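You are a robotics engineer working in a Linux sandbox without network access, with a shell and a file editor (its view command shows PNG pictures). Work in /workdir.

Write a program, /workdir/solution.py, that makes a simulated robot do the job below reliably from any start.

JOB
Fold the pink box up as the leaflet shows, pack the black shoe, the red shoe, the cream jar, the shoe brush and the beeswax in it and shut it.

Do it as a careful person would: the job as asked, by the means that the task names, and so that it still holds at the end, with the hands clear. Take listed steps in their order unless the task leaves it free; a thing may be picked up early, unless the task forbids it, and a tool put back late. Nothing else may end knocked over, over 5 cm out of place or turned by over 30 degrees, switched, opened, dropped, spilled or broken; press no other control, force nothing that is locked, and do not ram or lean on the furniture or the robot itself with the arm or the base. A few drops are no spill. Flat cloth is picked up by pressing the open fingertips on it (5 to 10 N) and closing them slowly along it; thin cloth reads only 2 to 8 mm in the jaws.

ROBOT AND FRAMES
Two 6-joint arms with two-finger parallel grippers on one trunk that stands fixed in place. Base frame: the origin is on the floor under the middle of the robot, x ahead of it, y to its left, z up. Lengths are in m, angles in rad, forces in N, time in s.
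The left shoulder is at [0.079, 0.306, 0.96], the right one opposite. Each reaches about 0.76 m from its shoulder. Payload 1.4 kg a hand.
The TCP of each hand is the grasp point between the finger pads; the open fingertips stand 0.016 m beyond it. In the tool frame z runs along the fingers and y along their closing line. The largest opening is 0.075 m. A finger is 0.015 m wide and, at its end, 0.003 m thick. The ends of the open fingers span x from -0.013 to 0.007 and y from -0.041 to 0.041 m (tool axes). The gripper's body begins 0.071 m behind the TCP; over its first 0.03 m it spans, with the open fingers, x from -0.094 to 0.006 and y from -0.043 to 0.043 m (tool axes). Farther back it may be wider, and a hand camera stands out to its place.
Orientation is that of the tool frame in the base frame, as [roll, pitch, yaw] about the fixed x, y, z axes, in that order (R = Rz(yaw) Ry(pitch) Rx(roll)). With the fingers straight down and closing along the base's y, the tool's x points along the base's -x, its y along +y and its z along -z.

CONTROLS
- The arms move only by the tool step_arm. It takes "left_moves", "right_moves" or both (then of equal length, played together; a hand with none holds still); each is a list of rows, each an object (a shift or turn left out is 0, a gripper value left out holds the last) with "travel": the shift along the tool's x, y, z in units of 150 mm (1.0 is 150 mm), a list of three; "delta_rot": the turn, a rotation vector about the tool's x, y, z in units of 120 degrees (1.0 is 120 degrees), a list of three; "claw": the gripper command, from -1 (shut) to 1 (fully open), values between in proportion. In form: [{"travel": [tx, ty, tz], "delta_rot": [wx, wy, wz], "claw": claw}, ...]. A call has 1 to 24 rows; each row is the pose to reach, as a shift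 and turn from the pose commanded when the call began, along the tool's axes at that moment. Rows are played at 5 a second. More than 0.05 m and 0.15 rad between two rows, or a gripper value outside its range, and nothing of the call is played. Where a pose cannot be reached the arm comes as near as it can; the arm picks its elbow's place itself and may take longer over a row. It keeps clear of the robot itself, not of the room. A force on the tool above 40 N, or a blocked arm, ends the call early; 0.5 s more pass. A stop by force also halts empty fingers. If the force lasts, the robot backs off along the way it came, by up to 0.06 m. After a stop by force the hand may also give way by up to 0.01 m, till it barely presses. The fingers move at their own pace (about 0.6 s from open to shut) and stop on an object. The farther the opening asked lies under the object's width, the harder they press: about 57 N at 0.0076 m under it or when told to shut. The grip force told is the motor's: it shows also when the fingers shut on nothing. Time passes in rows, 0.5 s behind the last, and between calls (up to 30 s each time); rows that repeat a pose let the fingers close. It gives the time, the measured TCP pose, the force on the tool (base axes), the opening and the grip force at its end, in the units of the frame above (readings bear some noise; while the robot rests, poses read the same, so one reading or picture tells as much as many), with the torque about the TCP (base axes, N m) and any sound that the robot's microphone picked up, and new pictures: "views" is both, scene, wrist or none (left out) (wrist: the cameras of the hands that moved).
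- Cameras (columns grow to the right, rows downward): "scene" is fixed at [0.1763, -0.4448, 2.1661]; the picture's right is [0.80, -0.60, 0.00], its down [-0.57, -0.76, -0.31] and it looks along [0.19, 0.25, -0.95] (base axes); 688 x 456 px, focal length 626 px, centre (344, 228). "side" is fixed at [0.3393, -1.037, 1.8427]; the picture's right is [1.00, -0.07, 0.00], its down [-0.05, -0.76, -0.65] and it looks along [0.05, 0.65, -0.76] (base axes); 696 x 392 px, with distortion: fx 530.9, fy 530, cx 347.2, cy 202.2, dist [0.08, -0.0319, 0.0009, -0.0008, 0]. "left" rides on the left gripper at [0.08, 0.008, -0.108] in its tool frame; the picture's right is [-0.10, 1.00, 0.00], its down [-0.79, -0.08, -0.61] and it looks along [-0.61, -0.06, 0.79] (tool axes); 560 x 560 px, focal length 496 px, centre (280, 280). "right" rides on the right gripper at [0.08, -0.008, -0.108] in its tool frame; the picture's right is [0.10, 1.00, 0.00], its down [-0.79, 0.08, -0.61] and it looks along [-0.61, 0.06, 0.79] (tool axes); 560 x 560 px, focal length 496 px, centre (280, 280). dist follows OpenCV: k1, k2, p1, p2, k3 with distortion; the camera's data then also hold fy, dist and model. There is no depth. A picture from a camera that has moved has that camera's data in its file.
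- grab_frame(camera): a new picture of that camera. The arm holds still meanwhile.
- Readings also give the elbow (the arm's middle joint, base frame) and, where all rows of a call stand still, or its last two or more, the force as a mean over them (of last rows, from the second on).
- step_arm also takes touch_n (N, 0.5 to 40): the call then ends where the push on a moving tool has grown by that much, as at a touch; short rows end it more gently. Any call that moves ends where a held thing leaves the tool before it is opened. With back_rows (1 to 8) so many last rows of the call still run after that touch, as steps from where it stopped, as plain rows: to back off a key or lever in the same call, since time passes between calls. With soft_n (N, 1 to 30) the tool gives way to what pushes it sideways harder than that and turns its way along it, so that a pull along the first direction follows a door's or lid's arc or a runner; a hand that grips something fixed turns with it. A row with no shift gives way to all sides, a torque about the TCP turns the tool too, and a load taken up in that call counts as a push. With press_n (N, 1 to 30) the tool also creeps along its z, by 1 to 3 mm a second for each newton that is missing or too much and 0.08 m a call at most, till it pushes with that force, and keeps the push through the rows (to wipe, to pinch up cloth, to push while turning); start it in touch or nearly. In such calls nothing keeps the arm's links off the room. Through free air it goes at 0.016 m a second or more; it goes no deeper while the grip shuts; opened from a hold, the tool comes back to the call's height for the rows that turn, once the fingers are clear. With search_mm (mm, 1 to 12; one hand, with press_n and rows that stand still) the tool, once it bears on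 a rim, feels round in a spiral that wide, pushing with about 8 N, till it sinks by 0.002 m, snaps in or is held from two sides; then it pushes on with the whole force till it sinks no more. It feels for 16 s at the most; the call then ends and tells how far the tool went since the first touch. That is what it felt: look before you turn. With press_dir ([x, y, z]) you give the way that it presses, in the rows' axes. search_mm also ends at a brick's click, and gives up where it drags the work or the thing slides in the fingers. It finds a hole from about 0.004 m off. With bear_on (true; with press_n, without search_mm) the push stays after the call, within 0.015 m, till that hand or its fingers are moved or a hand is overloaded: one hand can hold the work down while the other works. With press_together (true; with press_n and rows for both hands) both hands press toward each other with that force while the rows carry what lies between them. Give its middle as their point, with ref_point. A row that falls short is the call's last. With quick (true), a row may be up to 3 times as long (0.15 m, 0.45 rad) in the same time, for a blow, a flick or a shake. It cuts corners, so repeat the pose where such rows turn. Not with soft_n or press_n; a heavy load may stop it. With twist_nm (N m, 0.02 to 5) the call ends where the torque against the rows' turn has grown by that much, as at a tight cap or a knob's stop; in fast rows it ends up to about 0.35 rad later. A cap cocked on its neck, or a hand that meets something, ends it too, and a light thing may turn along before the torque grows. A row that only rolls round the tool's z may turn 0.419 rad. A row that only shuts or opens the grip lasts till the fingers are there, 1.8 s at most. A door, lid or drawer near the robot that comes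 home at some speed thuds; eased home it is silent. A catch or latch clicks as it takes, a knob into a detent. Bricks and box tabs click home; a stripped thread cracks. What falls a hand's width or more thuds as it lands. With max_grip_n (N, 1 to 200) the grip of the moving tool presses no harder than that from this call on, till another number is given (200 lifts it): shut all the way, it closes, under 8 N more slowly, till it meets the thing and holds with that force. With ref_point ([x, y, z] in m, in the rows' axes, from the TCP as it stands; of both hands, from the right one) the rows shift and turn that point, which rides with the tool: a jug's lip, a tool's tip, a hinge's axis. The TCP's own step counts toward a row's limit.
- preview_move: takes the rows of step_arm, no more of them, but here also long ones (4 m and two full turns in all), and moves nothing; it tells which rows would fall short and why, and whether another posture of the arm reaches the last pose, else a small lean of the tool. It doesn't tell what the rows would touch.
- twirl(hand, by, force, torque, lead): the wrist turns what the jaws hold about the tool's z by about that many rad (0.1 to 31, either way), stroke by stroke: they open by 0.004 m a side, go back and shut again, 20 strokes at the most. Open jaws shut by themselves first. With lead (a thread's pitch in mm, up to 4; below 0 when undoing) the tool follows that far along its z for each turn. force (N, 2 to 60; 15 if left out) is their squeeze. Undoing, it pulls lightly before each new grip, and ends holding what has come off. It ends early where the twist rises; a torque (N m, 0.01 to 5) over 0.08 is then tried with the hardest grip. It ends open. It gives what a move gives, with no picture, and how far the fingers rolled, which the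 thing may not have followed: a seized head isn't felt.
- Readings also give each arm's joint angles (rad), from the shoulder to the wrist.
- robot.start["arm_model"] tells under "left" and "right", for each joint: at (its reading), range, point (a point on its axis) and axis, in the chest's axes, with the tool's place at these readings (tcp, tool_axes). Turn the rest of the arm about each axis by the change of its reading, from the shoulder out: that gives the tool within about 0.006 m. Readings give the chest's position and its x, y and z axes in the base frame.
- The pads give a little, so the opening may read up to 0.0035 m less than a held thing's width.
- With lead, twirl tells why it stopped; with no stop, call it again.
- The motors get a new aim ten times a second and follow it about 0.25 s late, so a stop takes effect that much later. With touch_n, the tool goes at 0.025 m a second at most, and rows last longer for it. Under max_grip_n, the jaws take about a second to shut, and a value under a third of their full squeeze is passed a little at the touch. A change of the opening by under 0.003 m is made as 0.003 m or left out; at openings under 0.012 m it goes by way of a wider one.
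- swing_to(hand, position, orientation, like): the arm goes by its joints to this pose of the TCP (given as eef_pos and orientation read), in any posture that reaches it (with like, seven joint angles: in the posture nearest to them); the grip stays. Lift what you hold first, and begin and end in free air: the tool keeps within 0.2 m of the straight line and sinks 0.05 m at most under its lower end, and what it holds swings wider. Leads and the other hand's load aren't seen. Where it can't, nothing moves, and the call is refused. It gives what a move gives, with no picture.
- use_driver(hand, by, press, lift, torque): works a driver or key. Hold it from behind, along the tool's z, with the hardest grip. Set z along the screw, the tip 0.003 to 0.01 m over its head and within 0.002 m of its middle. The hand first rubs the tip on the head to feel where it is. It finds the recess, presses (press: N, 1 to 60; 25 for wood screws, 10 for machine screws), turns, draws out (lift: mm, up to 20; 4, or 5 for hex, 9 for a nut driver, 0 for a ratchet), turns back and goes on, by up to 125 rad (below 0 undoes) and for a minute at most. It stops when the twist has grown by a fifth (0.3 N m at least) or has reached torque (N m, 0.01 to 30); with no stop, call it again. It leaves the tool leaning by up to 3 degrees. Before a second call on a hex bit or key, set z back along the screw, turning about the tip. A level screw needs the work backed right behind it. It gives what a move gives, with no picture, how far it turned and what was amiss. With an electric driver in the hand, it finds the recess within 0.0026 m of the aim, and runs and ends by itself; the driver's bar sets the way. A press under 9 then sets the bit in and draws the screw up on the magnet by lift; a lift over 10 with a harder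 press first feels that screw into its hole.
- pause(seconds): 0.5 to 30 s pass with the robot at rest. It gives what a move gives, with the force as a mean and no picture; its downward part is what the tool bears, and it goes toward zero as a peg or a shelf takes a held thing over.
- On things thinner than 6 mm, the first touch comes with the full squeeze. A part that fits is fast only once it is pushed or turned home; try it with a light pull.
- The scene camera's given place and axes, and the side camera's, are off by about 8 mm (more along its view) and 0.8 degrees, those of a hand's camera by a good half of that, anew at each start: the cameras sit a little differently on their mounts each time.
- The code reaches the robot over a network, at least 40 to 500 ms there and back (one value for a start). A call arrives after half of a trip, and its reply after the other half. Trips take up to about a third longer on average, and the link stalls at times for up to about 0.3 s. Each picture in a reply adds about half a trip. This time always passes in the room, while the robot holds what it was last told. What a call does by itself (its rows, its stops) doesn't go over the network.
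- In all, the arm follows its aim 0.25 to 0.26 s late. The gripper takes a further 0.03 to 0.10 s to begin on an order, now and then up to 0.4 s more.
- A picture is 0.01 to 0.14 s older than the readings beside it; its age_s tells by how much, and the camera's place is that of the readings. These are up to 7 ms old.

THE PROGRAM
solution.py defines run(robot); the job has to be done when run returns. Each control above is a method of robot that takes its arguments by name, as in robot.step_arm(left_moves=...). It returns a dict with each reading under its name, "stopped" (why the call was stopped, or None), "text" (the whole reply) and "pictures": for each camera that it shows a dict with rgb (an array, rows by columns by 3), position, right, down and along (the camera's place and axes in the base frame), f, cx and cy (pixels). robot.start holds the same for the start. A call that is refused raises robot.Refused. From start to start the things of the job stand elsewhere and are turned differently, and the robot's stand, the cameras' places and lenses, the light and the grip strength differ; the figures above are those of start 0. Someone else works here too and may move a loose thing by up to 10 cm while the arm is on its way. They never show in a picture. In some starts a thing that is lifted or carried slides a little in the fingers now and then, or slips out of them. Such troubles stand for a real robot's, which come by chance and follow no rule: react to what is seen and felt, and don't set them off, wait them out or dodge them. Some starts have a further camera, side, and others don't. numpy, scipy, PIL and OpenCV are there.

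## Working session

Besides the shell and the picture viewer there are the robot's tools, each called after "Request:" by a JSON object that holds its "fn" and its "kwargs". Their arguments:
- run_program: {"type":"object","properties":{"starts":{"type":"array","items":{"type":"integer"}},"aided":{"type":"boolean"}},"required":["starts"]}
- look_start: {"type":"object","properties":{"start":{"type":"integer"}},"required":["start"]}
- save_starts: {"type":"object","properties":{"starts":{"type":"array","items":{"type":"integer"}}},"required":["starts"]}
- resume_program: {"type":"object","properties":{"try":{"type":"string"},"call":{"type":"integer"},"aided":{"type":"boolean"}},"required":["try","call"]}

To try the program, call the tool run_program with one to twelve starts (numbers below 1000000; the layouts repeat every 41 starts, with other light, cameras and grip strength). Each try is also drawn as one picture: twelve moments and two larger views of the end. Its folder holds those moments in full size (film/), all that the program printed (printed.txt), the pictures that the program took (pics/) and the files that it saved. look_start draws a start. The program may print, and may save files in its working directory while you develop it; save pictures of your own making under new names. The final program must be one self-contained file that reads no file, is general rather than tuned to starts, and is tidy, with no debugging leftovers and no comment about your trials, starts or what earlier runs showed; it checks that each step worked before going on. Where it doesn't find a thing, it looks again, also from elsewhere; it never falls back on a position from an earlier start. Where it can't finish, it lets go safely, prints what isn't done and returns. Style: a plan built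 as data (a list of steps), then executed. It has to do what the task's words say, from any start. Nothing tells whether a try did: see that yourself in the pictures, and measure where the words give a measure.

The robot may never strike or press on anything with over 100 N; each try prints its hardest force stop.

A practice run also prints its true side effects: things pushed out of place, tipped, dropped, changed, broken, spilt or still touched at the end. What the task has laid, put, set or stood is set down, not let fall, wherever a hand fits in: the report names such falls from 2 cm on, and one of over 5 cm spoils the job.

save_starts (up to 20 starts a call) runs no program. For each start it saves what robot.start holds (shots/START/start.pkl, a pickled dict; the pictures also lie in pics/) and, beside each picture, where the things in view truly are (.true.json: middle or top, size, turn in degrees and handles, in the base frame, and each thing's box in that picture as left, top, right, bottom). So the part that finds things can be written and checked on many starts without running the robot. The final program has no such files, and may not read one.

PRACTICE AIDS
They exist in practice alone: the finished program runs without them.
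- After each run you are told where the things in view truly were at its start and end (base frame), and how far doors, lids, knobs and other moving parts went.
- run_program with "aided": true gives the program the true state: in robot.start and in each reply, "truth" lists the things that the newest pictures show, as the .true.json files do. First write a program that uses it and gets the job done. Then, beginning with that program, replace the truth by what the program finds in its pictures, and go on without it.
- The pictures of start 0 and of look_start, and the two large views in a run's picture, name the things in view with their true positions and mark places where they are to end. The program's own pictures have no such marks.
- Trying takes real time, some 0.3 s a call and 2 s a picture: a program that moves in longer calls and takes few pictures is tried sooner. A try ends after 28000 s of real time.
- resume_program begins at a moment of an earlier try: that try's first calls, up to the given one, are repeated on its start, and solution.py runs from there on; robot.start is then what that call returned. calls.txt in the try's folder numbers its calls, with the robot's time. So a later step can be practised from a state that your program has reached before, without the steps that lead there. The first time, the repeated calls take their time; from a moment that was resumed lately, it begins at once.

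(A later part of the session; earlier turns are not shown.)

```bash
cd /workdir && python3 summ.py 109 2>&1 | head -120; cat sb.sh
```

```text
##### 109_start205 legs 20 aside 15 Not done: shut the lid
back wall score 21 at [ 409.5  -40.7 -165.5] LidStroke r{sense1, along-60, pitch0} FrontPinch l{}
      check ['left'] True [0.8 0. ]
      !! 500 left hand out of reach, approached as far as the arm can: row 9 (row 9: the arm would meet the robot's body; short by 0.009 m and 0
 -> 255 an arm cannot follow its way
black shoe score 12 at [431.4 -34.1  15.1] Grasp l{}(0, -30, 0) c14 Grasp l{}(0, -30, 0) c6
      694 gripped miss [-0.2 -3.4  1.2] P [-0.5  0.8  0.4] g35.9/17 BW31 WL87 WR87 FLAP68
      !! 695 stopped in row 5 (left hand): the held thing left the tool; the commanded pose is now the measured one
 -> 359 a move was stopped (stopped in row 5 (left hand): the held thing left the tool; the commanded pose is now the m
black shoe score 12 at [431.3 -34.3  15.1] Grasp l{}(0, -30, 0) c14 Grasp l{}(0, -30, 0) c6
      730 down miss [1.3 1.2 3.5] P [ 1.3 -1.3 -3.1] g37.6/16 BW31 WL87 WR87 FLAP68
      look black shoe 0.31 [   0.   -1. -354.] 51
 -> 374 the black shoe did not come down to its place
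lid score 18 at [ 427.5 -150.4  142. ] Sweep r{} FrontPinch l{} Sweep r{} Sweep r{} Shoehorn l{sense-1, along0, pitch-30}
      1017 ('out', False) miss [-8.1 -0.6 -4.2] P [  3.6   4.1 -17.8] g50.0/0 BL94 BR96 FW90 WT77 IW102 BW62 LID66 FLAP67
      lid covers 0.78
 -> 623 the lid has come open again
lid score 17 at [ 411.8 -120.9  142.4] Sweep r{} FrontPinch l{} Sweep r{} Sweep r{} Shoehorn l{sense-1, along0, pitch-30}
      check ['right', 'left'] True [1.6 0. ]
      1056 hooked miss [-0.5  0.8 -9.8] P [-0.2  0.  -0. ] g50.0/0 FW90 WT78 IW103 BW54 LID58 WR86 FLAP67
 -> 642 the fingers did not hook over the lid's rim
lid score 18 at [389.1 -91.  142.5] Sweep r{} FrontPinch l{} Sweep r{} Sweep r{} Shoehorn l{sense-1, along0, pitch-20}
      check ['right', 'left'] True [0.8 0.1]
      1103 hooked miss [ -2.    2.4 -10. ] P [ 0.  -0.2  0.3] g49.6/0 FW90 WT77 IW103 BW54 LID58 WR86 FLAP67
 -> 660 the fingers did not hook over the lid's rim
lid score 18 at [389.1 -91.1 142.4] Sweep r{} FrontPinch l{} Sweep r{} Sweep r{} Shoehorn l{sense-1, along0, pitch-20}
      check ['right', 'left'] True [0.2 0. ]
      1134 hooked miss [-1.2  0.4 -6.7] P [-0.3 -0.  -1.5] g49.6/0 FW90 WT77 IW103 BW54 LID57 WR86 FLAP67
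 -> 671 the fingers did not hook over the lid's rim
lid score 19 at [ 400.2 -129.6  142.3] Sweep r{} FrontPinch l{} Sweep r{} Sweep r{} Shoehorn l{sense-1, along0, pitch-20}
      check ['right', 'left'] True [0.8 0.1]
      1182 hooked miss [-0.9  1.7 -6.7] P [ 0.3 -0.1 -1.6] g49.6/0 FW90 WT76 IW104 BW53 LID57 WR86 FLAP67
 -> 689 the fingers did not hook over the lid's rim
lid score 16 at [ 441.8 -160.2  143.2] Sweep r{} FrontPinch l{} Sweep r{} Sweep r{} Shoehorn l{sense-1, along0, pitch-30}
      check ['right', 'left'] True [0.7 0.2]
      1231 hooked miss [-0.9  1.3 -7.8] P [ 0.1  0.3 -1.5] g50.0/0 FW90 WT76 IW104 BW53 LID58 WR86 FLAP67
 -> 708 the fingers did not hook over the lid's rim
lid score 15 at [ 450.  -195.3  149.9] Sweep r{} FrontPinch l{} Sweep r{} Sweep r{} Shoehorn l{sense-1, along0, pitch-30}
      check ['right', 'left'] True [0.6 0.3]
      1282 hooked miss [ -2.    2.2 -10.8] P [-0.2 -0.2 -0.2] g50.0/0 FW90 WT79 IW102 BW54 LID59 WR86 FLAP67
 -> 729 the fingers did not hook over the lid's rim
lid score 16 at [ 412.3 -139.1 -172.3] Sweep r{} FrontPinch l{} Sweep r{} Sweep r{} Shoehorn l{sense-1, along0, pitch0}
      check ['right', 'left'] True [1.8 0.1]
      1331 hooked miss [ -6.7   0.4 -13.1] P [-0.4  0.   0.5] g49.6/0 FW90 WT79 IW102 BW54 LID58 WR86 FLAP67
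 -> 749 the fingers did not hook over the lid's rim
lid score 14 at [ 412.5 -134.3 -172.7] Sweep r{} FrontPinch l{} Sweep r{} Sweep r{} Shoehorn l{sense-1, along0, pitch0}
      check ['right', 'left'] True [9.9 0.2]
      1360 hooked miss [ -4.5   1.1 -11.4] P [-0.4  0.1 -0.4] g49.6/0 FW90 WT78 IW102 BW56 LID59 WR86 FLAP67
 -> 761 the fingers did not hook over the lid's rim
##### 109_start216 legs 13 aside 3 The box is folded, packed and shut.
right side score 13 at [417.5 114.9  64.1] SideStroke l{sense-1, along0, pitch0} Hold r{}
      207 10 tip [41.  -0.8] P [-11.3  -0.2   3.7] g74.9/1 FL-20 BL-20
      !! 208 left hand out of reach, approached as far as the arm can: row 2 (row 2: the arm would meet the other arm; short by 0.004 m and 0.0 
 -> 103 an arm cannot follow its way
right side score 13 at [418.6 113.8  64.1] SideStroke l{sense-1, along0, pitch0} Hold r{}
      !! 245 left hand out of reach, approached as far as the arm can: row 2 (row 2: the arm would meet the other arm; short by 0.005 m and 0.0 
      !! 246 left hand out of reach, approached as far as the arm can: row 2 (row 2: the arm would meet the other arm; short by 0.005 m and 0.0 
 -> 117 an arm cannot follow its way
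back wall score 20 at [400.1  19.4  -1.2] LidStroke l{sense-1, along60, pitch0} FrontPinch r{}
      check ['right'] True [2.2 0.1]
      !! 563 right hand out of reach, approached as far as the arm can: row 7 (row 7: the arm would meet the robot's body; short by 0.012 m and 
 -> 303 an arm cannot follow its way
##### 109_start217 legs 11 aside 2 The box is folded, packed and shut.
back wall score 22 at [389.8   8.6  14. ] LidStroke l{sense-1, along-60, pitch0} FrontPinch r{}
      505 hold miss [-0.6  0.3 -0.9] P [ 0.1 -0.2  0.6] g8.6/56 FW90 WT81 IW100 BW41
      survey [408.5 -88.8  45. ] SR93 FW90 WT80 IW100 BW40 LID3 | 410 -88 z741 yaw45 t0  missing ['red shoe'] cre[-2 -2] sho[-3 -3] bee[-2 -2] b
 -> 249 the arms cannot reach what is to be done
##### 109_start221 legs 12 aside 6 The box is folded, packed and shut.
##### 109_start225 legs 11 aside 2 The box is folded, packed and shut.
##### 109_start226 legs 15 aside 2 Not done: fold the front wall up, over and into its slots; r
left side score 15 at [ 360.9 -150.    88.6] SideStroke r{sense1, along0, pitch0} Hold l{}
      250 up tip [-15.4  34.3] P [0.3 0.2 0.2] g75.0/0 SR43
      !! 251 right hand out of reach, approached as far as the arm can: row 1 (row 1: the arm would meet the other arm; short by 0.005 m and 0.0
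 -> 99 an arm cannot follow its way
left side score 15 at [ 361.  -149.5   88.6] SideStroke r{sense1, along0, pitch0} Hold l{}
      293 up tip [-14.8  34.3] P [0.1 0.2 0.2] g75.0/0 SR43
      !! 294 right hand out of reach, approached as far as the arm can: row 1 (row 1: the arm would meet the other arm; short by 0.004 m and 0.0
 -> 117 an arm cannot follow its way
left side score 15 at [355.7 -76.4 110.3] SideStroke r{sense1, along0, pitch0} Hold l{}
      352 anch tip [40.6 -1.1] P [-7.5 -0.  -2.1] g75.0/0 SR43
      353 up tip [-16.   33.3] P [0.1 0.1 0. ] g75.0/0 SR43
 -> 140 the left side slipped off the finger
left side score 15 at [356.2 -76.1 110.3] SideStroke r{sense1, along0, pitch0} Hold l{}
      399 anch tip [41.  -1.1] P [-7.9 -0.1 -2.1] g75.0/1 SR43
      400 up tip [-16.2  33.2] P [-0.1  0.   0.3] g75.0/0 SR43
 -> 156 the left side slipped off the finger
left side score 15 at [ 322.  -161.9   97.6] SideStroke r{sense1, along0, pitch0} Hold l{}
      474 up tip [-13.4  33.6] P [ 0.2  0.  -0.2] g75.0/0 SL5 SR42
      !! 475 right hand out of reach, approached as far as the arm can: row 1 (row 1: the arm would meet the other arm; short by 0.004 m and 0.0
 -> 185 an arm cannot follow its way
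front wall score 17 at [388.9 -12.4   7.5] Roll r{sense1, along0, pitch0} Hold l{}
      783 pinched tip [-0.1  0.9] P [ -0.3  -0.5 -20.4] g8.4/47 FW90 WT70 IW110
      786 ('pushed', 12, 10.8) tip [-2.2  1.1] P [ -0.1  -0.4 -20.4] g13.3/11 FW90 WT70 IW104
 -> 353 the inner wall's tabs did not click into their slots
front wall score 17 at [389.1  -8.    7.6] Roll r{sense1, along0, pitch0} Hold l{}
      824 ('tip', 60, '79') tip [-38.7  49.5] P [-0.1 -0.1 -0.2] g55.0/0 FW51 WT54 IW65
      825 ('tip', 75, '97') tip [-28.6  37.3] P [ 0.2  0.1 -0.1] g55.0/0 FW51 WT54 IW65
 -> 372 the inner wall slipped off the finger
front wall score 19 at [359.3  14.7   7.6] Roll r{sense1, along0, pitch0} Hold l{}
      881 ('tip', 60, '78') tip [-39.3  50.3] P [ 0.1 -0.1 -0.1] g55.0/0 FW51 WT54 IW64
      882 ('tip', 75, '97') tip [-26.9  37.3] P [-0.1  0.2  0.1] g55.0/0 FW51 WT54 IW64
 -> 399 the inner wall slipped off the finger
front wall score 19 at [359.3  13.5   7.4] Roll r{sense1, along0, pitch0} Hold l{}
      919 ('tip', 60, '76') tip [-39.5  51.5] P [-0.1 -0.1 -0.6] g55.0/0 FW51 WT53 IW64
      920 ('tip', 75, '98') tip [-27.  37.] P [0.1 0.4 0.2] g55.0/0 FW51 WT53 IW64
 -> 418 the inner wall slipped off the finger
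front wall score 17 at [319.6  29.8   7.8] Roll r{sense1, along0, pitch0} Hold l{}
      972 ('tip', 60, '76') tip [-39.5  51.8] P [ 0.   0.  -0.3] g55.0/0 FW51 WT53 IW64
      973 ('tip', 75, '93') tip [-27.6  39.3] P [-0.1  0.  -0.3] g55.0/0 FW51 WT53 IW64
 -> 445 the inner wall slipped off the finger
front wall score 17 at [319.9  30.    7.8] Roll r{sense1, along0, pitch0} Hold l{}
      1014 ('tip', 60, '76') tip [-39.6  51.8] P [-0.  -0.  -0.3] g55.0/0 FW51 WT53 IW64
      1015 ('tip', 75, '94') tip [-27.1  39.1] P [-0.1  0.  -0.3] g55.0/0 FW51 WT53 IW64
 -> 464 the inner wall slipped off the finger
front wall score 21 at [337.7  57.    7.7] Roll r{sense1, along0, pitch0} Hold l{}
      1072 ('tip', 60, '77') tip [-38.6  50.7] P [-0.2 -0.1 -0.6] g55.4/0 FW51 WT53 IW64
      1073 ('tip', 75, '98') tip [-26.8  36.7] P [0.2 0.1 0. ] g55.4/0 FW51 WT53 IW64
 -> 491 the inner wall slipped off the finger
front wall score 20 at [358.6  88.6   7.7] Roll r{sense1, along0, pitch0} Hold l{}
      1131 ('tip', 60, '81') tip [-40.1  48.1] P [-0.  -0.  -0.4] g55.2/0 FW51 WT53 IW64
#!/bin/bash
# ./sb.sh RUN START PATTERN [before] [after] : lines round the first setback that matches
grep -v "    see\|CHECKPOINT" runs/$(printf %03d $1)_start$2/log.txt | grep -m1 -B${4:-6} -A${5:-0} "$3" | sed -E 's/\b(S[LR]|[FB][LR]|FW)(8[3-9]|9[012]) ?//g; s/\b(WT|IW)[0-9]+ ?//g; s/ +/ /g; s/np.float64//g' | cut -c1-${W:-170}
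```

```bash
cd /workdir && cat dev.py | head -150
```

```text
import pickle, base64, sys, time
np.set_printoptions(precision=1, suppress=True, linewidth=200)
SHORT = {'pink box '+k: v for k, v in {'left side':'SL','right side':'SR','left front ear':'FL','right front ear':'FR','left back ear':'BL','right back ear':'BR','front wall':'FW','wall top':'WT','inner wall':'IW','back wall':'BW','lid':'LID','left lid wing':'WL','right lid wing':'WR','lid flap':'FLAP'}.items()}
class DEV: truth = {}; seen = []; calls = 0; cell = None; resume = None; stage = 0; until = 99; log = None; views = True; t0 = time.process_time()
_print = print
def print(*a, **k):
    """Everything goes to log.txt; only the outline is printed."""
    if DEV.log is None: DEV.log = open('log.txt', 'w')
    _print(*a, file=DEV.log, flush=True)
    if not str(a[0]).startswith(('  ', ' ', '==', 'CHECK')): _print(*a)
def _take(r):
    if r.get('truth'): DEV.seen = [t['name'] for t in r['truth']]
    for t in r.get('truth') or []: DEV.truth[t['name']] = t
_call = Cell.call
def _devcall(s, name, **a):
    DEV.calls += 1; DEV.cell = s
    try: r = _call(s, name, **a)
    except s.robot.Refused as e: print('  REFUSED', DEV.calls, name, str(e)[:200]); raise
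    _take(r)
    for l in r['text'].split('\n'):
        if name != 'preview_move' and not l.startswith(('left_', 'right_', 'time', 'chest', 'taken', 'stops so far', 'left joints allow', 'right joints allow')) and l.strip(): print('  !!', DEV.calls, l[:200])
    return r
Cell.call = _devcall
_look = Cell.look
def _devlook(s, camera):
    v = _look(s, camera); w = s.world
    if DEV.views: pickle.dump(dict(camera=camera, focal=v.focal, centre=v.centre, mount=v.mount, joints=getattr(v, 'joints', None), gap=getattr(v, 'gap', None), state=w.state, cov=w.covariance.astype(np.float64), truth=dict(DEV.truth), seen=DEV.seen, call=DEV.calls, things=dict(s.things), packed=dict(s.packed), png=cv2.imencode('.png', v.raw)[1]), open('view_%04d.pkl' % DEV.calls, 'wb'))
    return v
Cell.look = _devlook
_vinit = View.__init__
def _devview(s, camera, picture, arm=None): _vinit(s, camera, picture, arm); s.raw = picture['rgb']
View.__init__ = _devview
_see_box = World.see_box
def _devsee(s, view, *a, **k):
    r = _see_box(s, view, *a, **k); print('    see', DEV.calls, view.camera, '%.2f' % r); return r
World.see_box = _devsee
def now(name):
    k = 'pink box '+name.replace(' wing', ' lid wing'); return DEV.truth[k]['now'] if k in DEV.seen else np.nan
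def hinges(): return ' '.join('%s%.0f' % (v, DEV.truth[k]['now']) for k, v in SHORT.items() if k in DEV.seen and abs(DEV.truth[k]['now']) > 1.5)
def believed(w): return ' '.join('%s%.0f' % (v, w.angle(k[9:].replace('lid wing', 'wing'))) for k, v in SHORT.items() if abs(w.angle(k[9:].replace('lid wing', 'wing'))) > 1.5)
def truebox():
    b = DEV.truth.get('pink box'); return '%.0f %.0f z%.0f yaw%.0f t%s' % (*np.array(b['centre'])*1000, b['yaw'], b['tilt']) if b else ''
def thing_errors(cell):
    poses = {**cell.things, **{n: cell.world.box() @ p for n, p in cell.packed.items()}}
    return ' '.join('%s%s' % (n[:3], np.round(p[:2, 3] - np.array(DEV.truth[n]['centre'][:2]) * 1000).astype(int)) for n, p in poses.items() if n in DEV.seen)
def checkpoint(cell, name):
    d = dict(world=cell.world.__dict__, arms={h: {k: (v.__dict__ if k == 'goal' else v) for k, v in a.__dict__.items() if k not in ('cell', 'sent')} for h, a in cell.arms.items()}, calls=DEV.calls, time=cell.readings['time'], stage=DEV.stage, truth=DEV.truth, extra={k: v for k, v in cell.__dict__.items() if k not in ('robot', 'readings', 'world', 'arms')})
    pickle.dump(d, open('ck_%s.pkl' % name, 'wb')); print('CHECKPOINT', name, 'call', DEV.calls, 't%.0f' % cell.readings['time'], 'cpu%.0f' % (time.process_time() - DEV.t0))
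def begin(robot):
    _take(robot.start); cell = Cell(robot); DEV.cell = cell
    if DEV.resume:
        d = min((pickle.loads(base64.b64decode(r)) for r in DEV.resume), key=lambda d: abs(d.get('time', 0) - robot.start['time']) * ('time' in d) + sum(1000 * abs(np.array(t['centre']) - d['truth'][t['name']]['centre']).sum() for t in robot.start.get('truth') or [] if 'centre' in t and t['name'] in d['truth'])); cell.world.__dict__.update(d['world']); DEV.calls = d['calls']; DEV.stage = d.get('stage', 0); DEV.truth = {**d['truth'], **DEV.truth}; cell.__dict__.update(d['extra'])
        for h, a in d['arms'].items():
            g = Pose(None); g.__dict__.update(a['goal']); cell.arms[h].__dict__.update(a, goal=g)
    return cell
def skip(cell, index, title):
    if index < DEV.stage or index > DEV.until: return True
    DEV.stage = index; print('== STAGE', index, title)
_easiest = easiest_first
def _deveasiest(cell, steps):
    checkpoint(cell, '%04d' % DEV.calls); return _easiest(cell, steps)
PLAN = [(t, _deveasiest if a is _easiest else a, s) for t, a, s in PLAN]
def note(step, score, ways):
    def par(way): return type(way).__name__ + ' ' + way.arm.hand[0] + str({k: round(float(v)) for k, v in way.__dict__.items() if k in ('sense', 'pitch', 'along', 'ahead', 'skew')}).replace("'", '').replace(': ', '') + ('%s c%.0f' % (way.kind, way.cost) if hasattr(way, 'kind') else '')
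    print('== DO', step.name, 'score %.0f' % score, 'at', DEV.cell.world.state[:3], *map(par, ways))
def show(tag, f):
    if hasattr(f, 'place'): print(' ', DEV.calls, tag, 'tip', f.place(), 'P', f.arm.push() @ f.frame[:3,:3], 'g%.1f/%.0f' % (f.arm.gap(), f.arm.reading('grasp_force')), hinges())
    else: print(' ', DEV.calls, tag, 'miss', (f.arm.tool()-f.arm.goal.tool)[:3,3], 'P', f.arm.push(), 'g%.1f/%.0f' % (f.arm.gap(), f.arm.reading('grasp_force')), hinges())
```

```bash
cd /workdir && grep -v "    see\|CHECKPOINT" runs/109_start226/log.txt | grep -n -m1 -B60 -A12 "did not click" | cut -c1-200
```

```text
194-  639 over miss [-4.4 -0.1  1.2] P [ 0.6 -0.2 -0.8] g2.0/60 SL88 FL153 BL-20 BR-18
195-  640 rel miss [-0.6 -1.1 -2.4] P [ 0.4 -0.2  1.1] g19.9/0 SL90 FL90 BR-18
196-  survey [388.3 -15.6  14.6] SL88 SR92 FL90 FR92 BL-17 BR-16 | 387 -18 z742 yaw15 t0  missing [] cre[ 0 -1] sho[ 1 -1] bee[ 2 -2] red[1 0] bla[ 0 -1]
197-== DO right back ear score 21 at [388.3 -15.6  14.6] Grip l{pitch-90, sense1, ahead0} Hold r{}
198-  check ['right', 'left'] True [0.5 0.1]
199-  652 hold miss [ 0.  -0.6 -0.9] P [-0.3 -0.  -7.1] g74.5/0 SL90 SR88 FL90 BR-18
200-  check ['left', 'right'] True [0.4 0.1]
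201-  660 clamped miss [-0.6 -2.4 -0.2] P [-0.2  0.2  0.1] g2.1/60 SL90 SR88 FL90 BR-16
202-  663 over miss [-6.1  1.1 -0.1] P [ 0.4 -0.3 -0.2] g2.2/60 SL90 SR87 FL90 FR89 BR147
203-  664 rel miss [ 0.2 -0.5 -1.5] P [0.2 0.2 0.4] g20.2/0 SL90 SR86 FL90 FR89 BR86
204-  survey [385.7 -15.4  15.5] SL87 SR89 FL90 FR93 BL-17 BR90 | 384 -17 z742 yaw16 t0  missing [] cre[ 0 -1] sho[ 1 -1] bee[ 2 -2] red[1 0] bla[ 0 -1]
205-== station [390. -15.  15.] 0.84
206-== DO left back ear score 11 at [385.7 -15.4  15.5] Grip r{pitch90, sense1, ahead50} Hold l{}
207-  check ['left', 'right'] True [0.7 0.1]
208-  678 hold miss [ 1.7 -0.2 -1.6] P [ 0.2  0.1 -7.3] g74.8/0 SL90 FL90 BL-20 BR86
209-  check ['right', 'left'] True [1.4 0.2]
210-  686 clamped miss [-2.8  5.3  1.4] P [-0.  -0.2 -0.8] g2.0/60 SL86 FL90 BL32 BR86 BW-2
211-  688 over miss [-0.2 -1.   0.3] P [ 0.2  0.5 -0.8] g2.0/60 SL88 FL90 BL152 BR86
212-  689 rel miss [-1.8  0.8 -2.4] P [0.3 0.1 0.9] g19.9/0 SL88 FL90 BL89 BR86
213-  survey [381.3 -14.8  14.7] SL88 SR90 FL90 FR93 BL90 BR90 | 380 -17 z742 yaw15 t0  missing [] cre[ 0 -1] sho[ 1 -1] bee[ 2 -1] red[1 0] bla[ 0 -1]
214-== STAGE 4 fold the front wall up, over and into its slots
215-== station [390.  -15.    7.5] 0.82
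216-== leg [381.3 -14.8  14.7] [390.  -15.    7.5] 3 of 3 left
217-  check ['left'] True [3.6 0.1]
218-  700 hold miss [ 0.   0.1 -0.5] P [-0.   0.1  0.3] g2.1/60 SL86 FL90 BL89
219-  survey [388.9 -12.4   7.5] SL87 SR90 FL90 FR93 BL90 BR90 | 388 -13 z742 yaw8 t0  missing [] cre[ 0 -1] sho[ 1 -1] bee[ 2 -2] red[1 0] bla[ 0 -1]
220-== DO front wall score 17 at [388.9 -12.4   7.5] Roll r{sense1, along0, pitch0} Hold l{}
221-  check ['left', 'right'] True [1.1 0.1]
222-  714 hold miss [-3.3 -0.6 -2.3] P [  0.7  -2.4 -20.9] g74.9/0 SL86 SR86 BL89 BR86
223-  check ['right', 'left'] True [0.2 0. ]
224-  724 anch tip [90.1 -0.9] P [-6.9 -0.  -2.2] g54.2/0 SL86 SR86 BL89 BR86
225-  726 rel tip [96.9 -0.1] P [-0.2  0.3  1.3] g54.9/0 SL86 SR86 BL89 BR86
226-  734 anch tip [90.2 -1. ] P [-4.6  0.2 -2.4] g54.5/0 SL86 SR86 BL89 BR86
227-  735 45 tip [65.4 56.6] P [-4.9  0.1  0.6] g54.6/0 SL86 SR86 BL89 BR86 FW35 WT11 IW9
228-  739 95 tip [-2.7 75.6] P [-2.   0.6  1. ] g54.7/0 FL90 FR90 BL89 BR86 FW90 WT7 IW6
229-  740 ('tip', 30, '31') tip [-15.9  72.2] P [-5.4  0.5 -2.5] g54.5/0 FL108 FR108 BL89 BR86 FW92 WT19 IW12
230-  741 ('tip', 45, '40') tip [-20.8  68.7] P [-4.9  0.2 -4.6] g54.5/0 FL108 FR108 BL89 BR86 FW92 WT29 IW12
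231-  742 ('tip', 60, '53') tip [-25.7  62.7] P [-3.1  0.2 -6. ] g54.7/0 FL108 FR108 BL89 BR86 FW91 WT41 IW12
232-  743 ('tip', 75, '69') tip [-28.5  53.3] P [-0.6 -0.  -6.1] g55.0/1 FL99 FR99 BL89 BR86 FW91 WT59 IW12
233-  744 ('tip', 90, '86') tip [-28.7  43.5] P [ 1.  -0.  -6.2] g55.0/0 FL96 FR96 BL89 BR86 FW91 WT78 IW12
234-  745 ('down', 36) tip [-25.8  33.3] P [ 0.5  0.1 -7.4] g42.3/0 SL90 FL91 FR91 BL89 BR86 FW88 WT98 IW13
235-  746 ('down', 31) tip [-24.3  28.7] P [ 0.5 -0.3 -9.3] g42.3/0 SL90 FL90 FR90 BL89 BR86 FW88 WT98 IW23
236-  747 ('down', 25) tip [-25.7  21.3] P [ 0.9 -0.2 -8.6] g42.4/1 SL90 FL90 FR90 BL89 BR86 FW88 WT98 IW35
237-  748 ('down', 19) tip [-32.2   5. ] P [ 3.3 -0.2 -2.9] g42.6/2 SL90 FL89 FR89 BL89 BR86 FW88 WT97 IW35
238-  !! 749 stopped in row 8 (right hand): the held thing left the tool; the commanded pose is now the measured one
239-  !! 750 stopped in row 1 (right hand): the held thing left the tool; the commanded pose is now the measured one
240-  !! 753 stopped in row 2 (right hand): the held thing left the tool; the commanded pose is now the measured one
241-  !! 755 stopped in row 2 (right hand): the held thing left the tool; the commanded pose is now the measured one
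242-  758 pinched tip [-0.   7.2] P [ -0.5  -0.3 -23.1] g8.3/60 SL90 FL90 FR90 BL89 BR86 FW90 WT69 IW111
243-  761 ('pushed', 15, 17.0) tip [-1.9  0.9] P [ -0.1  -0.4 -20.4] g12.3/17 SL90 FL90 FR90 BL89 BR86 FW90 WT70 IW105
244-  763 pinched tip [-0.2  1. ] P [ -0.2  -0.5 -20.4] g8.5/40 SL90 FL90 FR90 BL89 BR86 FW90 WT70 IW110
245-  766 ('pushed', 13, 9.8) tip [-2.3  0.8] P [  0.   -0.3 -20.3] g14.1/10 SL90 FL90 FR90 BL89 BR86 FW89 WT72 IW101
246-  768 pinched tip [0.  0.9] P [ -0.3  -0.4 -20.5] g8.4/46 SL90 FL90 FR90 BL89 BR86 FW90 WT69 IW111
247-  771 ('pushed', 16, 17.5) tip [-2.3  0.7] P [  0.1  -0.5 -20.1] g13.0/18 SL90 FL90 FR90 BL89 BR86 FW89 WT70 IW104
248-  773 pinched tip [-0.2  1. ] P [ -0.2  -0.5 -20.3] g8.7/29 SL90 FL90 FR90 BL89 BR86 FW90 WT70 IW110
249-  776 ('pushed', 14, 19.1) tip [-1.   0.9] P [ -0.1  -0.4 -20.4] g10.6/19 SL90 FL90 FR90 BL89 BR86 FW90 WT69 IW108
250-  778 pinched tip [-0.2  1.2] P [ -0.4  -0.4 -20.6] g8.5/43 SL90 FL90 FR90 BL89 BR86 FW90 WT70 IW110
251-  781 ('pushed', 18, 19.7) tip [-1.3  1. ] P [ -0.1  -0.5 -20.3] g11.3/20 SL90 FL90 FR90 BL89 BR86 FW90 WT70 IW107
252-  783 pinched tip [-0.1  0.9] P [ -0.3  -0.5 -20.4] g8.4/47 SL90 FL90 FR90 BL89 BR86 FW90 WT70 IW110
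253-  786 ('pushed', 12, 10.8) tip [-2.2  1.1] P [ -0.1  -0.4 -20.4] g13.3/11 SL90 FL90 FR90 BL89 BR86 FW90 WT70 IW104
254:Setback: the inner wall's tabs did not click into their slots
255-  survey [389.1  -8.    7.6] SL88 SR92 FL90 FR93 BL90 BR90 FW51 WT48 | 387 -6 z742 yaw8 t0  missing [] cre[ 1 -1] sho[ 1 -1] bee[ 2 -2] red[ 1 -1] bla[ 1 -1]
256-== DO front wall score 17 at [389.1  -8.    7.6] Roll r{sense1, along0, pitch0} Hold l{}
257-  check ['left', 'right'] True [1.5 0. ]
258-  813 hold miss [-2.7 -1.3 -2.2] P [  0.7  -2.2 -20.7] g75.0/0 SL90 SR88 BL88 BR86 FW52 WT54 IW65
259-  check ['right', 'left'] True [0.7 0. ]
260-  821 95 tip [-14.5  73.8] P [-0.2 -0.1 -0.1] g55.0/0 SL90 FL89 FR88 BL88 BR86 FW51 WT54 IW65
261-  822 ('tip', 30, '58') tip [-46.8  72.1] P [-0.3  0.1 -0.4] g55.0/0 SL90 FL89 FR88 BL88 BR86 FW51 WT54 IW65
262-  823 ('tip', 45, '67') tip [-47.2  62.5] P [-0.3 -0.2 -0.5] g55.0/0 SL90 FL89 FR88 BL88 BR86 FW51 WT54 IW65
263-  824 ('tip', 60, '79') tip [-38.7  49.5] P [-0.1 -0.1 -0.2] g55.0/0 SL90 FL89 FR88 BL88 BR86 FW51 WT54 IW65
264-  825 ('tip', 75, '97') tip [-28.6  37.3] P [ 0.2  0.1 -0.1] g55.0/0 SL90 FL89 FR88 BL88 BR86 FW51 WT54 IW65
265-Setback: the inner wall slipped off the finger
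266-  survey [389.3  -5.4   7.7] SL88 SR92 FL90 FR93 BL90 BR90 FW50 WT49 | 387 -6 z741 yaw8 t0  missing [] cre[ 1 -1] sho[ 1 -1] bee[ 2 -2] red[ 1 -1] bla[ 1 -1]
```

```bash
cd /workdir && python3 summ.py 109 2>&1 | sed -n '/start231/,/start233/p' | cut -c1-200 | head -70
```

```text
##### 109_start231 legs 12 aside 5 Not done: fold the front wall up, over and into its slots; r

      93 astride miss [-0.5  1.9  2.2] P [ 0.5  0.4 -0.6] g75.1/0
      94 gripped miss [-0.   0.  -1.4] P [-0.4 -0.4  0.5] g0.0/46
 -> 48 the red shoe is not between the jaws
front wall score 16 at [ 367.9   46.  -180. ] Roll l{sense-1, along0, pitch20} Hold r{}
      445 ('down', 13) tip [-16.   39.7] P [ -2.4   2.4 -19.9] g42.5/0 FL152 FR152 FW112 WT12 IW2
      446 ('down', 13) tip [-18.3  38.7] P [ -2.1   2.  -22.4] g42.5/0 FL156 FR156 FW115 WT12
 -> 238 the inner wall does not go down into the box
front wall score 16 at [ 369.2   45.6 -180.3] Roll l{sense-1, along0, pitch20} Hold r{}
      496 ('down', 13) tip [-16.9  38.8] P [ -2.1   2.1 -19.5] g42.5/0 FL155 FR155 FW114 WT12 IW2
      497 ('down', 13) tip [-18.9  37.7] P [ -1.9   1.8 -21.9] g42.5/1 FL157 FR158 FW117 WT12 IW2
 -> 269 the inner wall does not go down into the box
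front wall score 18 at [ 385.6   37.7 -157.2] Roll l{sense-1, along0, pitch20} Hold r{}
      survey [ 385.6   37.7 -157.2] SL76 FL93 BL94 FW49 WT44 | 382 42 z742 yaw-158 t0  missing [] cre[3 4] sho[3 5] bee[4 2] red[4 5] bla[3 3]
      check ['right', 'left'] False [0. 0.]
 -> 288 the box is not where it was
front wall score 18 at [ 386.6   37.7 -157.3] Roll l{sense-1, along0, pitch20} Hold r{}
      survey [ 386.6   37.7 -157.3] SL76 FL93 BL94 FW51 WT42 | 382 42 z742 yaw-158 t0  missing [] cre[3 4] sho[3 5] bee[4 2] red[4 5] bla[3 3]
      check ['right', 'left'] False [0. 0.]
 -> 300 the box is not where it was
front wall score 18 at [ 386.6   37.7 -157.3] Roll l{sense-1, along0, pitch20} Hold r{}
      check ['left'] True [0. 0.]
      583 hold miss [-4.1 -3.5 12.1] P [ 1.2  0.  -7.3] g0.0/46 SR63 FR93 FW67 WT8
 -> 311 the hand did not get hold of the box
front wall score 18 at [ 386.6   37.7 -157.3] Roll l{sense-1, along0, pitch20} Hold r{}
      check ['left'] True [1.9 0.4]
      600 hold miss [-5.3 -2.7 15.6] P [ 1.7 -0.2 -9.4] g0.0/46 SR80 FR93 FW67 WT8
 -> 322 the hand did not get hold of the box
front wall score 17 at [ 329.5   35.5 -180.2] Roll l{sense-1, along0, pitch20} Hold r{}
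      680 ('down', 13) tip [-18.8  40.1] P [ -2.5   2.7 -21.1] g42.1/0 FL152 FR152 FW111 WT12 IW2
      681 ('down', 13) tip [-20.3  39.7] P [ -2.4   2.3 -23.8] g42.1/0 FL153 FR153 FW112 WT12 IW2
 -> 375 the inner wall does not go down into the box
front wall score 17 at [328.2  32.6 180.1] Roll l{sense-1, along0, pitch20} Hold r{}
      731 ('down', 13) tip [-19.3  38.6] P [ -2.5   2.4 -20.7] g41.8/0 SR55 FR157 FW116 WT12 IW2
      732 ('down', 13) tip [-21.   37.5] P [ -2.2   2.  -23. ] g41.8/0 SR52 FR159 FW118 WT12 IW2
 -> 406 the inner wall does not go down into the box
front wall score 17 at [328.2  32.6 180.1] Roll l{sense-1, along0, pitch20} Hold r{}
      check ['left'] True [2.6 0.1]
      756 hold miss [ 9.1 -1.5  7.8] P [-1.   0.  -2.1] g0.0/42 SL51 FL94 FR94 FW68 WT8
 -> 416 the hand did not get hold of the box
##### 109_start233 legs 10 aside 3 The box is folded, packed and shut.
```

```bash
cd /workdir && grep -v "    see\|CHECKPOINT" runs/109_start231/log.txt | sed -n 1,175p | cut -c1-170 | grep -v "check \[" | sed -n 25,175p
```

```text
== station [380.  60.  60.] 2.44
== leg [ 432.6 -196.7   -0.2] [398.8 -31.7  38.5] 10 of 15 [(array([ 95., 215.]), 15), (array([-100., -140.]), 0)]
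== aside red shoe 11 right [321. 158.  34.] [ 502. -425.  150.]
  look red shoe 0.66 [0. 0. 0.] 48
  109 astride miss [-2.6  0.4  0.8] P [ 0.2 -0.2 -0.3] g74.5/0 
  110 gripped miss [-2.5 -0.4 -1.5] P [-0.3 -0.4  0.5] g39.1/18 
  look red shoe 0.38 [   8.     9.  -157.1] 28
  118 down miss [ 0.4 -1.3  1.1] P [ 0.   0.4 -0.3] g39.1/17 
  look red shoe 0.65 [   0.   -2. -180.] 50
  survey [ 432.5 -196.7   -0.2]  | 431 -202 z741 yaw0 t0  missing [] cre[2 3] sho[2 3] bee[3 1] bla[-1  4] red[3 4]
== leg [ 432.5 -196.7   -0.2] [398.7 -31.7  38.5] 10 of 15 [(array([ 95., 215.]), 15), (array([-100., -140.]), 0)]
  check ('left', 'right') True [2.3 0. ]
  survey [413.2 -37.1  33.9]  | 415 -43 z742 yaw33 t0  missing [] cre[3 3] sho[3 4] bee[3 2] bla[-2  5] red[4 5]
== leg [413.2 -37.1  33.9] [380.  60.  60.] 7 of 7 [(array([142.,  88.]), 0), (array([-100., -140.]), 0)]
  check ('left', 'right') True [2.5 0. ]
  survey [387.3  56.9  57.6]  | 390 52 z742 yaw57 t0  missing [] cre[3 4] sho[3 5] bee[4 2] bla[-2  5] red[4 5]
== DO left side score 20 at [387.3  56.9  57.6] SideStroke r{sense1, along0, pitch20} Hold l{}
  164 hold miss [-0.7 -1.9 -3.3] P [ -0.4  -2.4 -21.4] g74.7/0 
  170 anch tip [41.2 -1.1] P [-11.    0.1  -1.8] g75.1/0 
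  171 10 tip [40.6  4.6] P [-11.1   0.2   1.8] g75.1/1 SL7
  172 14 tip [40.  7.] P [-10.9   0.3   2.8] g75.1/1 SL11
  173 18 tip [39.1 10.8] P [-10.9   0.2   2.9] g75.1/0 SL17
  174 22 tip [39.  11.3] P [-10.7   0.5   3.2] g75.1/0 SL17
  175 26 tip [38.5 12.8] P [-10.7   0.6   3.3] g75.1/0 SL19
  176 30 tip [-18.9  20.4] P [-2.9 -0.   2.8] g75.1/0 SL3
  184 anch tip [41.3 -1. ] P [-8.2  0.  -2.2] g75.1/0 SL3
  185 up tip [ 5.5 37.4] P [-4.8 -0.4 -0.1] g75.1/0 SL86
  survey [388.5  57.5  57.5] SL44 | 391 52 z741 yaw57 t0  missing [] cre[3 4] sho[3 5] bee[4 2] bla[-2  6] red[4 5]
== DO right side score 14 at [388.5  57.5  57.5] SideStroke l{sense-1, along0, pitch0} Hold r{}
  197 hold miss [-1.6 -2.2 -1.7] P [  0.9   1.1 -22.4] g75.1/0 SL42
  203 anch tip [40.8 -1.3] P [-10.3  -0.2  -2.4] g75.1/0 SL42
  204 10 tip [40.5  4. ] P [-10.8  -0.1   1.6] g75.1/1 SL42 SR6
  205 14 tip [40.3  6.3] P [-10.8  -0.1   2.3] g75.1/0 SL42 SR10
  206 18 tip [38.9 10.2] P [-10.8   0.1   2.6] g75.1/0 SL42 SR16
  207 22 tip [38.7 11. ] P [-10.8   0.1   2.7] g75.1/0 SL42 SR16
  208 26 tip [38.2 13.4] P [-11.    0.1   2.1] g75.1/0 SL42 SR19
  209 30 tip [-28.7  14.8] P [-0.8  0.2  0.5] g75.1/0 SL42 SR3
  219 anch tip [40.5 -0.7] P [-7.3  0.5 -2. ] g75.1/1 SL42 SR3
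  220 up tip [ 9.2 37.2] P [-5.3  0.1 -1. ] g75.1/0 SL42 SR81
  survey [388.4  57.5  57.5] SL44 SR42 | 390 51 z741 yaw57 t0  missing [] cre[3 4] sho[3 5] bee[4 3] bla[-2  6] red[4 6]
== DO left side score 14 at [388.4  57.5  57.5] Clamp l{sense1, along0, pitch0}
  234 astride tip [15.3  9.1] P [-0.  -0.3  1.1] g47.0/0 SL42
  236 clamped tip [-3.  17.3] P [ 1.1 -0.1 -1.2] g2.2/52 SL78
  squeezed 2.9
  squeezed 2.3
  240 over tip [-20.2   6. ] P [ 2.2  0.5 -2.3] g2.2/60 SL149 FL-32 BL-33
  242 rel tip [ 4.3 74.1] P [ 0.1 -0.1  1.5] g23.9/0 SL86 FL-15 BL-16
  survey [392.2  59.2  57.5] SL87 SR43 FL-13 BL-12 | 395 53 z742 yaw57 t0  missing [] cre[3 4] sho[3 5] bee[4 3] bla[-2  6] red[4 6]
== DO right side score 14 at [392.2  59.2  57.5] Clamp l{sense-1, along0, pitch0}
  251 astride tip [19.  10.7] P [-0.   0.1 -0.1] g47.0/0 SR40
  253 clamped tip [-6.3 21.5] P [ 1.5  0.2 -2.8] g2.2/47 SR77
  squeezed 3.1
  squeezed 2.5
  257 over tip [-21.2   8.1] P [ 2.5 -0.4 -3.2] g2.2/60 SR149 FR-34 BR-35
  259 rel tip [ 6.5 74.9] P [0.1 0.  1.1] g23.9/0 SR88 FR-16 BR-16
  survey [393.5  58.2  57.7] SL88 SR92 FL-13 FR-15 BL-13 BR-14 | 395 52 z741 yaw57 t0  missing [] cre[3 4] sho[3 5] bee[4 3] bla[-2  6] red[4 6]
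== STAGE 3 fold the four ears in
== DO left front ear score 22 at [393.5  58.2  57.7] Grip r{pitch-90, sense-1, ahead0} Hold l{}
  268 hold miss [ 0.7 -0.9 -0.1] P [ 0.2 -0.4 -7.7] g74.5/0 SL86 FL-15 BR-16
  273 clamped miss [-1.5  1.6 -2.1] P [-0.1 -0.6  1.3] g2.0/60 SL88 FL-14 BR-16
  276 over miss [ 0.9 -0.2 -1.2] P [-0.3  0.2  0.6] g2.0/60 SL88 FL152 BL-16 BR-16
  277 rel miss [-0.7 -1.2 -3.5] P [-0.1  0.2  1.3] g20.0/0 SL89 FL89 BR-16
  survey [393.8  58.1  57.7] SL91 SR93 FL90 FR-15 BL-13 BR-16 | 395 51 z742 yaw57 t0  missing [] cre[3 4] sho[3 6] bee[4 3] bla[-2  6] red[4 6]
== station [420. -45. 150.] 2.44
== leg [393.8  58.1  57.7] [420. -45. 150.] 20 of 20 left
  287 hold miss [-0.1 -0.  -0.6] P [-0.1  0.1  0.3] g2.2/60 SR86 FR-16 BR-16
  survey [417.6 -44.  149.8] SL92 SR93 FL90 FR-16 BL-14 BR-16 | 420 -48 z742 yaw149 t0  missing [] cre[3 4] sho[3 6] bee[4 3] bla[-2  6] red[4 6]
== DO right front ear score 22 at [417.6 -44.  149.8] Grip l{pitch90, sense1, ahead0} Hold r{}
  302 hold miss [-0.4  1.  -0.1] P [ 0.1 -0.4 -8.1] g74.5/0 SR86 FR-16 BL-15
  308 clamped miss [-0.9  0.2  1.4] P [ 0.2 -0.2 -1. ] g2.0/60 SR88 FR-16 BL-15
  311 over miss [0.1 2.6 1.3] P [ 0.1 -0.2 -0.6] g2.0/59 SR88 FR152 BL-15 BR-16
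  312 rel miss [1.5 2.2 0.6] P [-0.1  0.  -0.3] g20.0/0 SR89 FR89 BL-15
  survey [417.6 -45.1 150. ] SL92 SR89 FL90 FR90 BL-14 BR-16 | 419 -48 z742 yaw150 t0  missing [] cre[3 4] sho[3 6] bee[4 3] bla[-2  6] red[4 6]
== DO right back ear score 16 at [417.6 -45.1 150. ] Grip l{pitch-90, sense-1, ahead50} Hold r{}
  324 hold miss [ 0.1 -0.2 -0.6] P [-0.1 -0.1 -7.6] g74.5/0 SR89 FR89 BL-15 BR-16
  330 clamped miss [-2.6 -2.   3. ] P [-0.4 -0.2 -1.2] g2.0/60 SR85 FR89 BL-15 BR33 BW-2 LID2
  332 over miss [-0.1  2.4  3.1] P [-0.  -1.1 -1.9] g2.0/60 SR87 FR89 BL-15 BR152 BW2
  333 rel miss [-1.2  2.1  0.1] P [-0.2 -0.2  0. ] g20.0/0 SR86 FR89 BL-15 BR89
  survey [415.8 -44.1 150.4] SL92 SR88 FL91 FR90 BL-14 BR90 | 417 -47 z742 yaw150 t0  missing [] cre[3 4] sho[4 5] bee[4 3] bla[-2  6] red[4 6]
== DO left back ear score 16 at [415.8 -44.1 150.4] Grip r{pitch90, sense-1, ahead0} Hold l{}
  346 hold miss [-0.5  0.7 -1.7] P [ 0.  -0.3 -7.2] g75.1/0 SL88 SR86 FR89 BL-15 BR89
  354 clamped miss [-0.4 -0.3  1.1] P [ 0.4  0.1 -0.6] g2.0/60 SL87 SR86 FR89 BL-14 BR89
  !! 356 the left forearm leant on something, up to 11 N
  357 over miss [-4.9  1.8  1.9] P [ 0.7 -0.4 -0.9] g2.0/60 SL87 SR86 FL89 FR89 BL148 BR89
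  !! 358 the left forearm leant on something, up to 15 N
  358 rel miss [-0.2 -2.2 -0.1] P [ 0.2  0.4 -0.2] g20.0/0 SL89 SR76 FL89 FR89 BL86 BR89
  survey [423.  -53.3 149.7] SL93 SR90 FL91 FR90 BL90 BR90 | 424 -56 z742 yaw149 t0  missing [] cre[3 4] sho[4 5] bee[4 3] bla[-3  6] red[4 6]
== STAGE 4 fold the front wall up, over and into its slots
== station [ 370.   45. -180.] 0.64
== leg [423.  -53.3 149.7] [ 370.   45. -180.] 8 of 8 right
  370 hold miss [-0.3  2.3 -1.4] P [0.  0.1 0.6] g2.0/60 SL86 FL89 BL86
  survey [ 367.9   46.  -180. ] SL92 SR90 FL92 FR90 BL91 BR90 | 369 44 z742 yaw180 t0  missing [] cre[3 4] sho[3 5] bee[3 2] bla[-3  6] red[4 5]
== DO front wall score 16 at [ 367.9   46.  -180. ] Roll l{sense-1, along0, pitch20} Hold r{}
== aside black shoe 8 left [500. 274.   2.] [ 302. -300.  120.]
  look black shoe 0.57 [-2.  1.  0.] 50
  383 astride miss [-1.6  0.3 -1.1] P [-0.3  0.3 -0. ] g75.1/0 SL86 FL89 FR89 BL86
  384 gripped miss [-1.6  0.3 -1.5] P [-1.2 -0.2  0.6] g39.1/16 SL86 FL89 FR89 BL86
  look black shoe 0.51 [ 10.  -14.    1.9] 17
  390 down miss [-2.9  1.4 -1.8] P [-0.  -0.1 -0. ] g38.9/16 BL86 BR89
  look black shoe 0.48 [   0.    4. -186.] 41
  406 hold miss [-1.4  0.4 -1.1] P [ -0.    2.4 -21.4] g74.5/0 SL86 SR76 BL86 BR89
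  416 anch tip [90.2 -0.6] P [-7.  -0.1 -2.4] g54.0/0 SL86 SR76 BL86 BR89
  418 rel tip [96.4  3.9] P [ 0.  -0.2 -0.4] g54.7/0 SL86 SR76 BL86 BR89
  423 anch tip [90.2 -1. ] P [-4.8  0.1 -2.1] g54.2/0 SL86 SR76 BL86 BR89
  424 45 tip [64.3 57.2] P [-4.5  0.   0.4] g54.4/0 SL86 SR76 BL86 BR89 FW36 WT10 IW9
  428 95 tip [-5.4 83. ] P [-2.1  0.1 -1.3] g54.5/0 FL89 FR89 BL86 BR89 FW89 WT8 IW7
  429 ('tip', 30, '38') tip [-25.1  76.3] P [-4.3 -0.5 -3.6] g54.4/0 FL126 FR114 BL86 BR89 FW95 WT19 IW12
  430 ('tip', 45, '47') tip [-31.5  72.5] P [-3.5 -0.2 -5.4] g54.5/0 FL135 FR143 BL86 BR89 FW100 WT20 IW12
  431 ('tip', 60, '53') tip [-26.  63.] P [-3.3  0.5 -6.2] g54.4/0 FL140 FR147 BL86 BR89 FW101 WT21 IW11
  432 ('tip', 75, '54') tip [-16.3  54.7] P [-3.6  1.1 -7.1] g54.4/0 FL141 FR146 BL86 BR89 FW102 WT17 IW6
  433 ('more', 1.5, '57') tip [-17.4  54.3] P [-4.7  0.2 -6.3] g54.4/0 FL145 FR147 BL86 BR89 FW103 WT16 IW6
  434 ('more', 3, '60') tip [-18.4  53.3] P [-4.6  0.3 -7.8] g54.4/0 FL148 FR149 BL86 BR89 FW105 WT16 IW6
  435 ('more', 4.5, '65') tip [-18.5  51.1] P [-4.6  0.1 -9.4] g54.4/0 FL149 FR149 BL86 BR89 FW106 WT16 IW6
  436 ('tip', 90, '73') tip [-13.6  46. ] P [-2.4  1.3 -7.5] g54.5/0 FL146 FR146 BL86 BR89 FW106 WT13 IW3
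  437 ('more', 1.5, '74') tip [-14.4  46. ] P [-2.7  0.9 -7.9] g54.5/0 FL146 FR146 BL86 BR89 FW107 WT13 IW3
  438 ('more', 3, '75') tip [-14.5  45.8] P [-2.8  0.7 -9.8] g54.5/0 FL147 FR147 BL86 BR89 FW107 WT13 IW3
  439 ('more', 4.5, '78') tip [-14.9  44.7] P [ -2.9   0.8 -11. ] g54.5/0 FL148 FR148 BL86 BR89 FW108 WT13 IW3
  440 ('down', 36) tip [-14.2  43. ] P [ -3.1   1.5 -11.4] g42.3/0 FL147 FR148 BL86 BR89 FW108 WT13 IW2
  441 ('down', 31) tip [-14.2  42.1] P [ -3.3   1.8 -14.8] g42.3/0 FL148 FR148 BL86 BR89 FW109 WT13 IW2
  442 ('down', 25) tip [-14.7  41.2] P [ -2.8   2.  -16.5] g42.3/0 FL150 FR150 BL86 BR89 FW110 WT13 IW2
  443 ('down', 19) tip [-15.4  40.6] P [ -2.5   2.3 -17.3] g42.5/0 FL151 FR151 BL86 BR89 FW111 WT12 IW2
  444 ('down', 13) tip [-15.5  40.3] P [ -2.4   2.6 -17.2] g42.5/0 FL151 FR151 BL86 BR89 FW111 WT12 IW2
  445 ('down', 13) tip [-16.   39.7] P [ -2.4   2.4 -19.9] g42.5/0 FL152 FR152 BL86 BR89 FW112 WT12 IW2
  446 ('down', 13) tip [-18.3  38.7] P [ -2.1   2.  -22.4] g42.5/0 FL156 FR156 BL86 BR89 FW115 WT12
Setback: the inner wall does not go down into the box
  survey [ 369.2   45.6 -180.3] SL77 SR88 FL92 FR90 BL93 BR90 FW56 WT30 | 369 44 z741 yaw179 t0  missing [] cre[3 4] sho[3 5] bee[4 2] red[4 5] bla[3 3]
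== DO front wall score 16 at [ 369.2   45.6 -180.3] Roll l{sense-1, along0, pitch20} Hold r{}
  473 hold miss [-2.2 -0.1 -1.1] P [  0.    2.5 -21.6] g74.5/0 SL72 SR72 BL86 BR89 FW66 WT8
  481 95 tip [-7. 74.] P [-1.2 -0.1  0.2] g54.9/0 FL102 FR102 BL86 BR89 FW94 WT10 IW2
  482 ('tip', 30, '45') tip [-25.3  69.3] P [-3.9 -0.8 -1.3] g54.7/0 FL144 FR146 BL86 BR89 FW103 WT16 IW6
  483 ('tip', 45, '51') tip [-29.1  66.5] P [-3.5 -0.2 -3.5] g54.7/0 FL147 FR148 BL86 BR89 FW104 WT18 IW9
```

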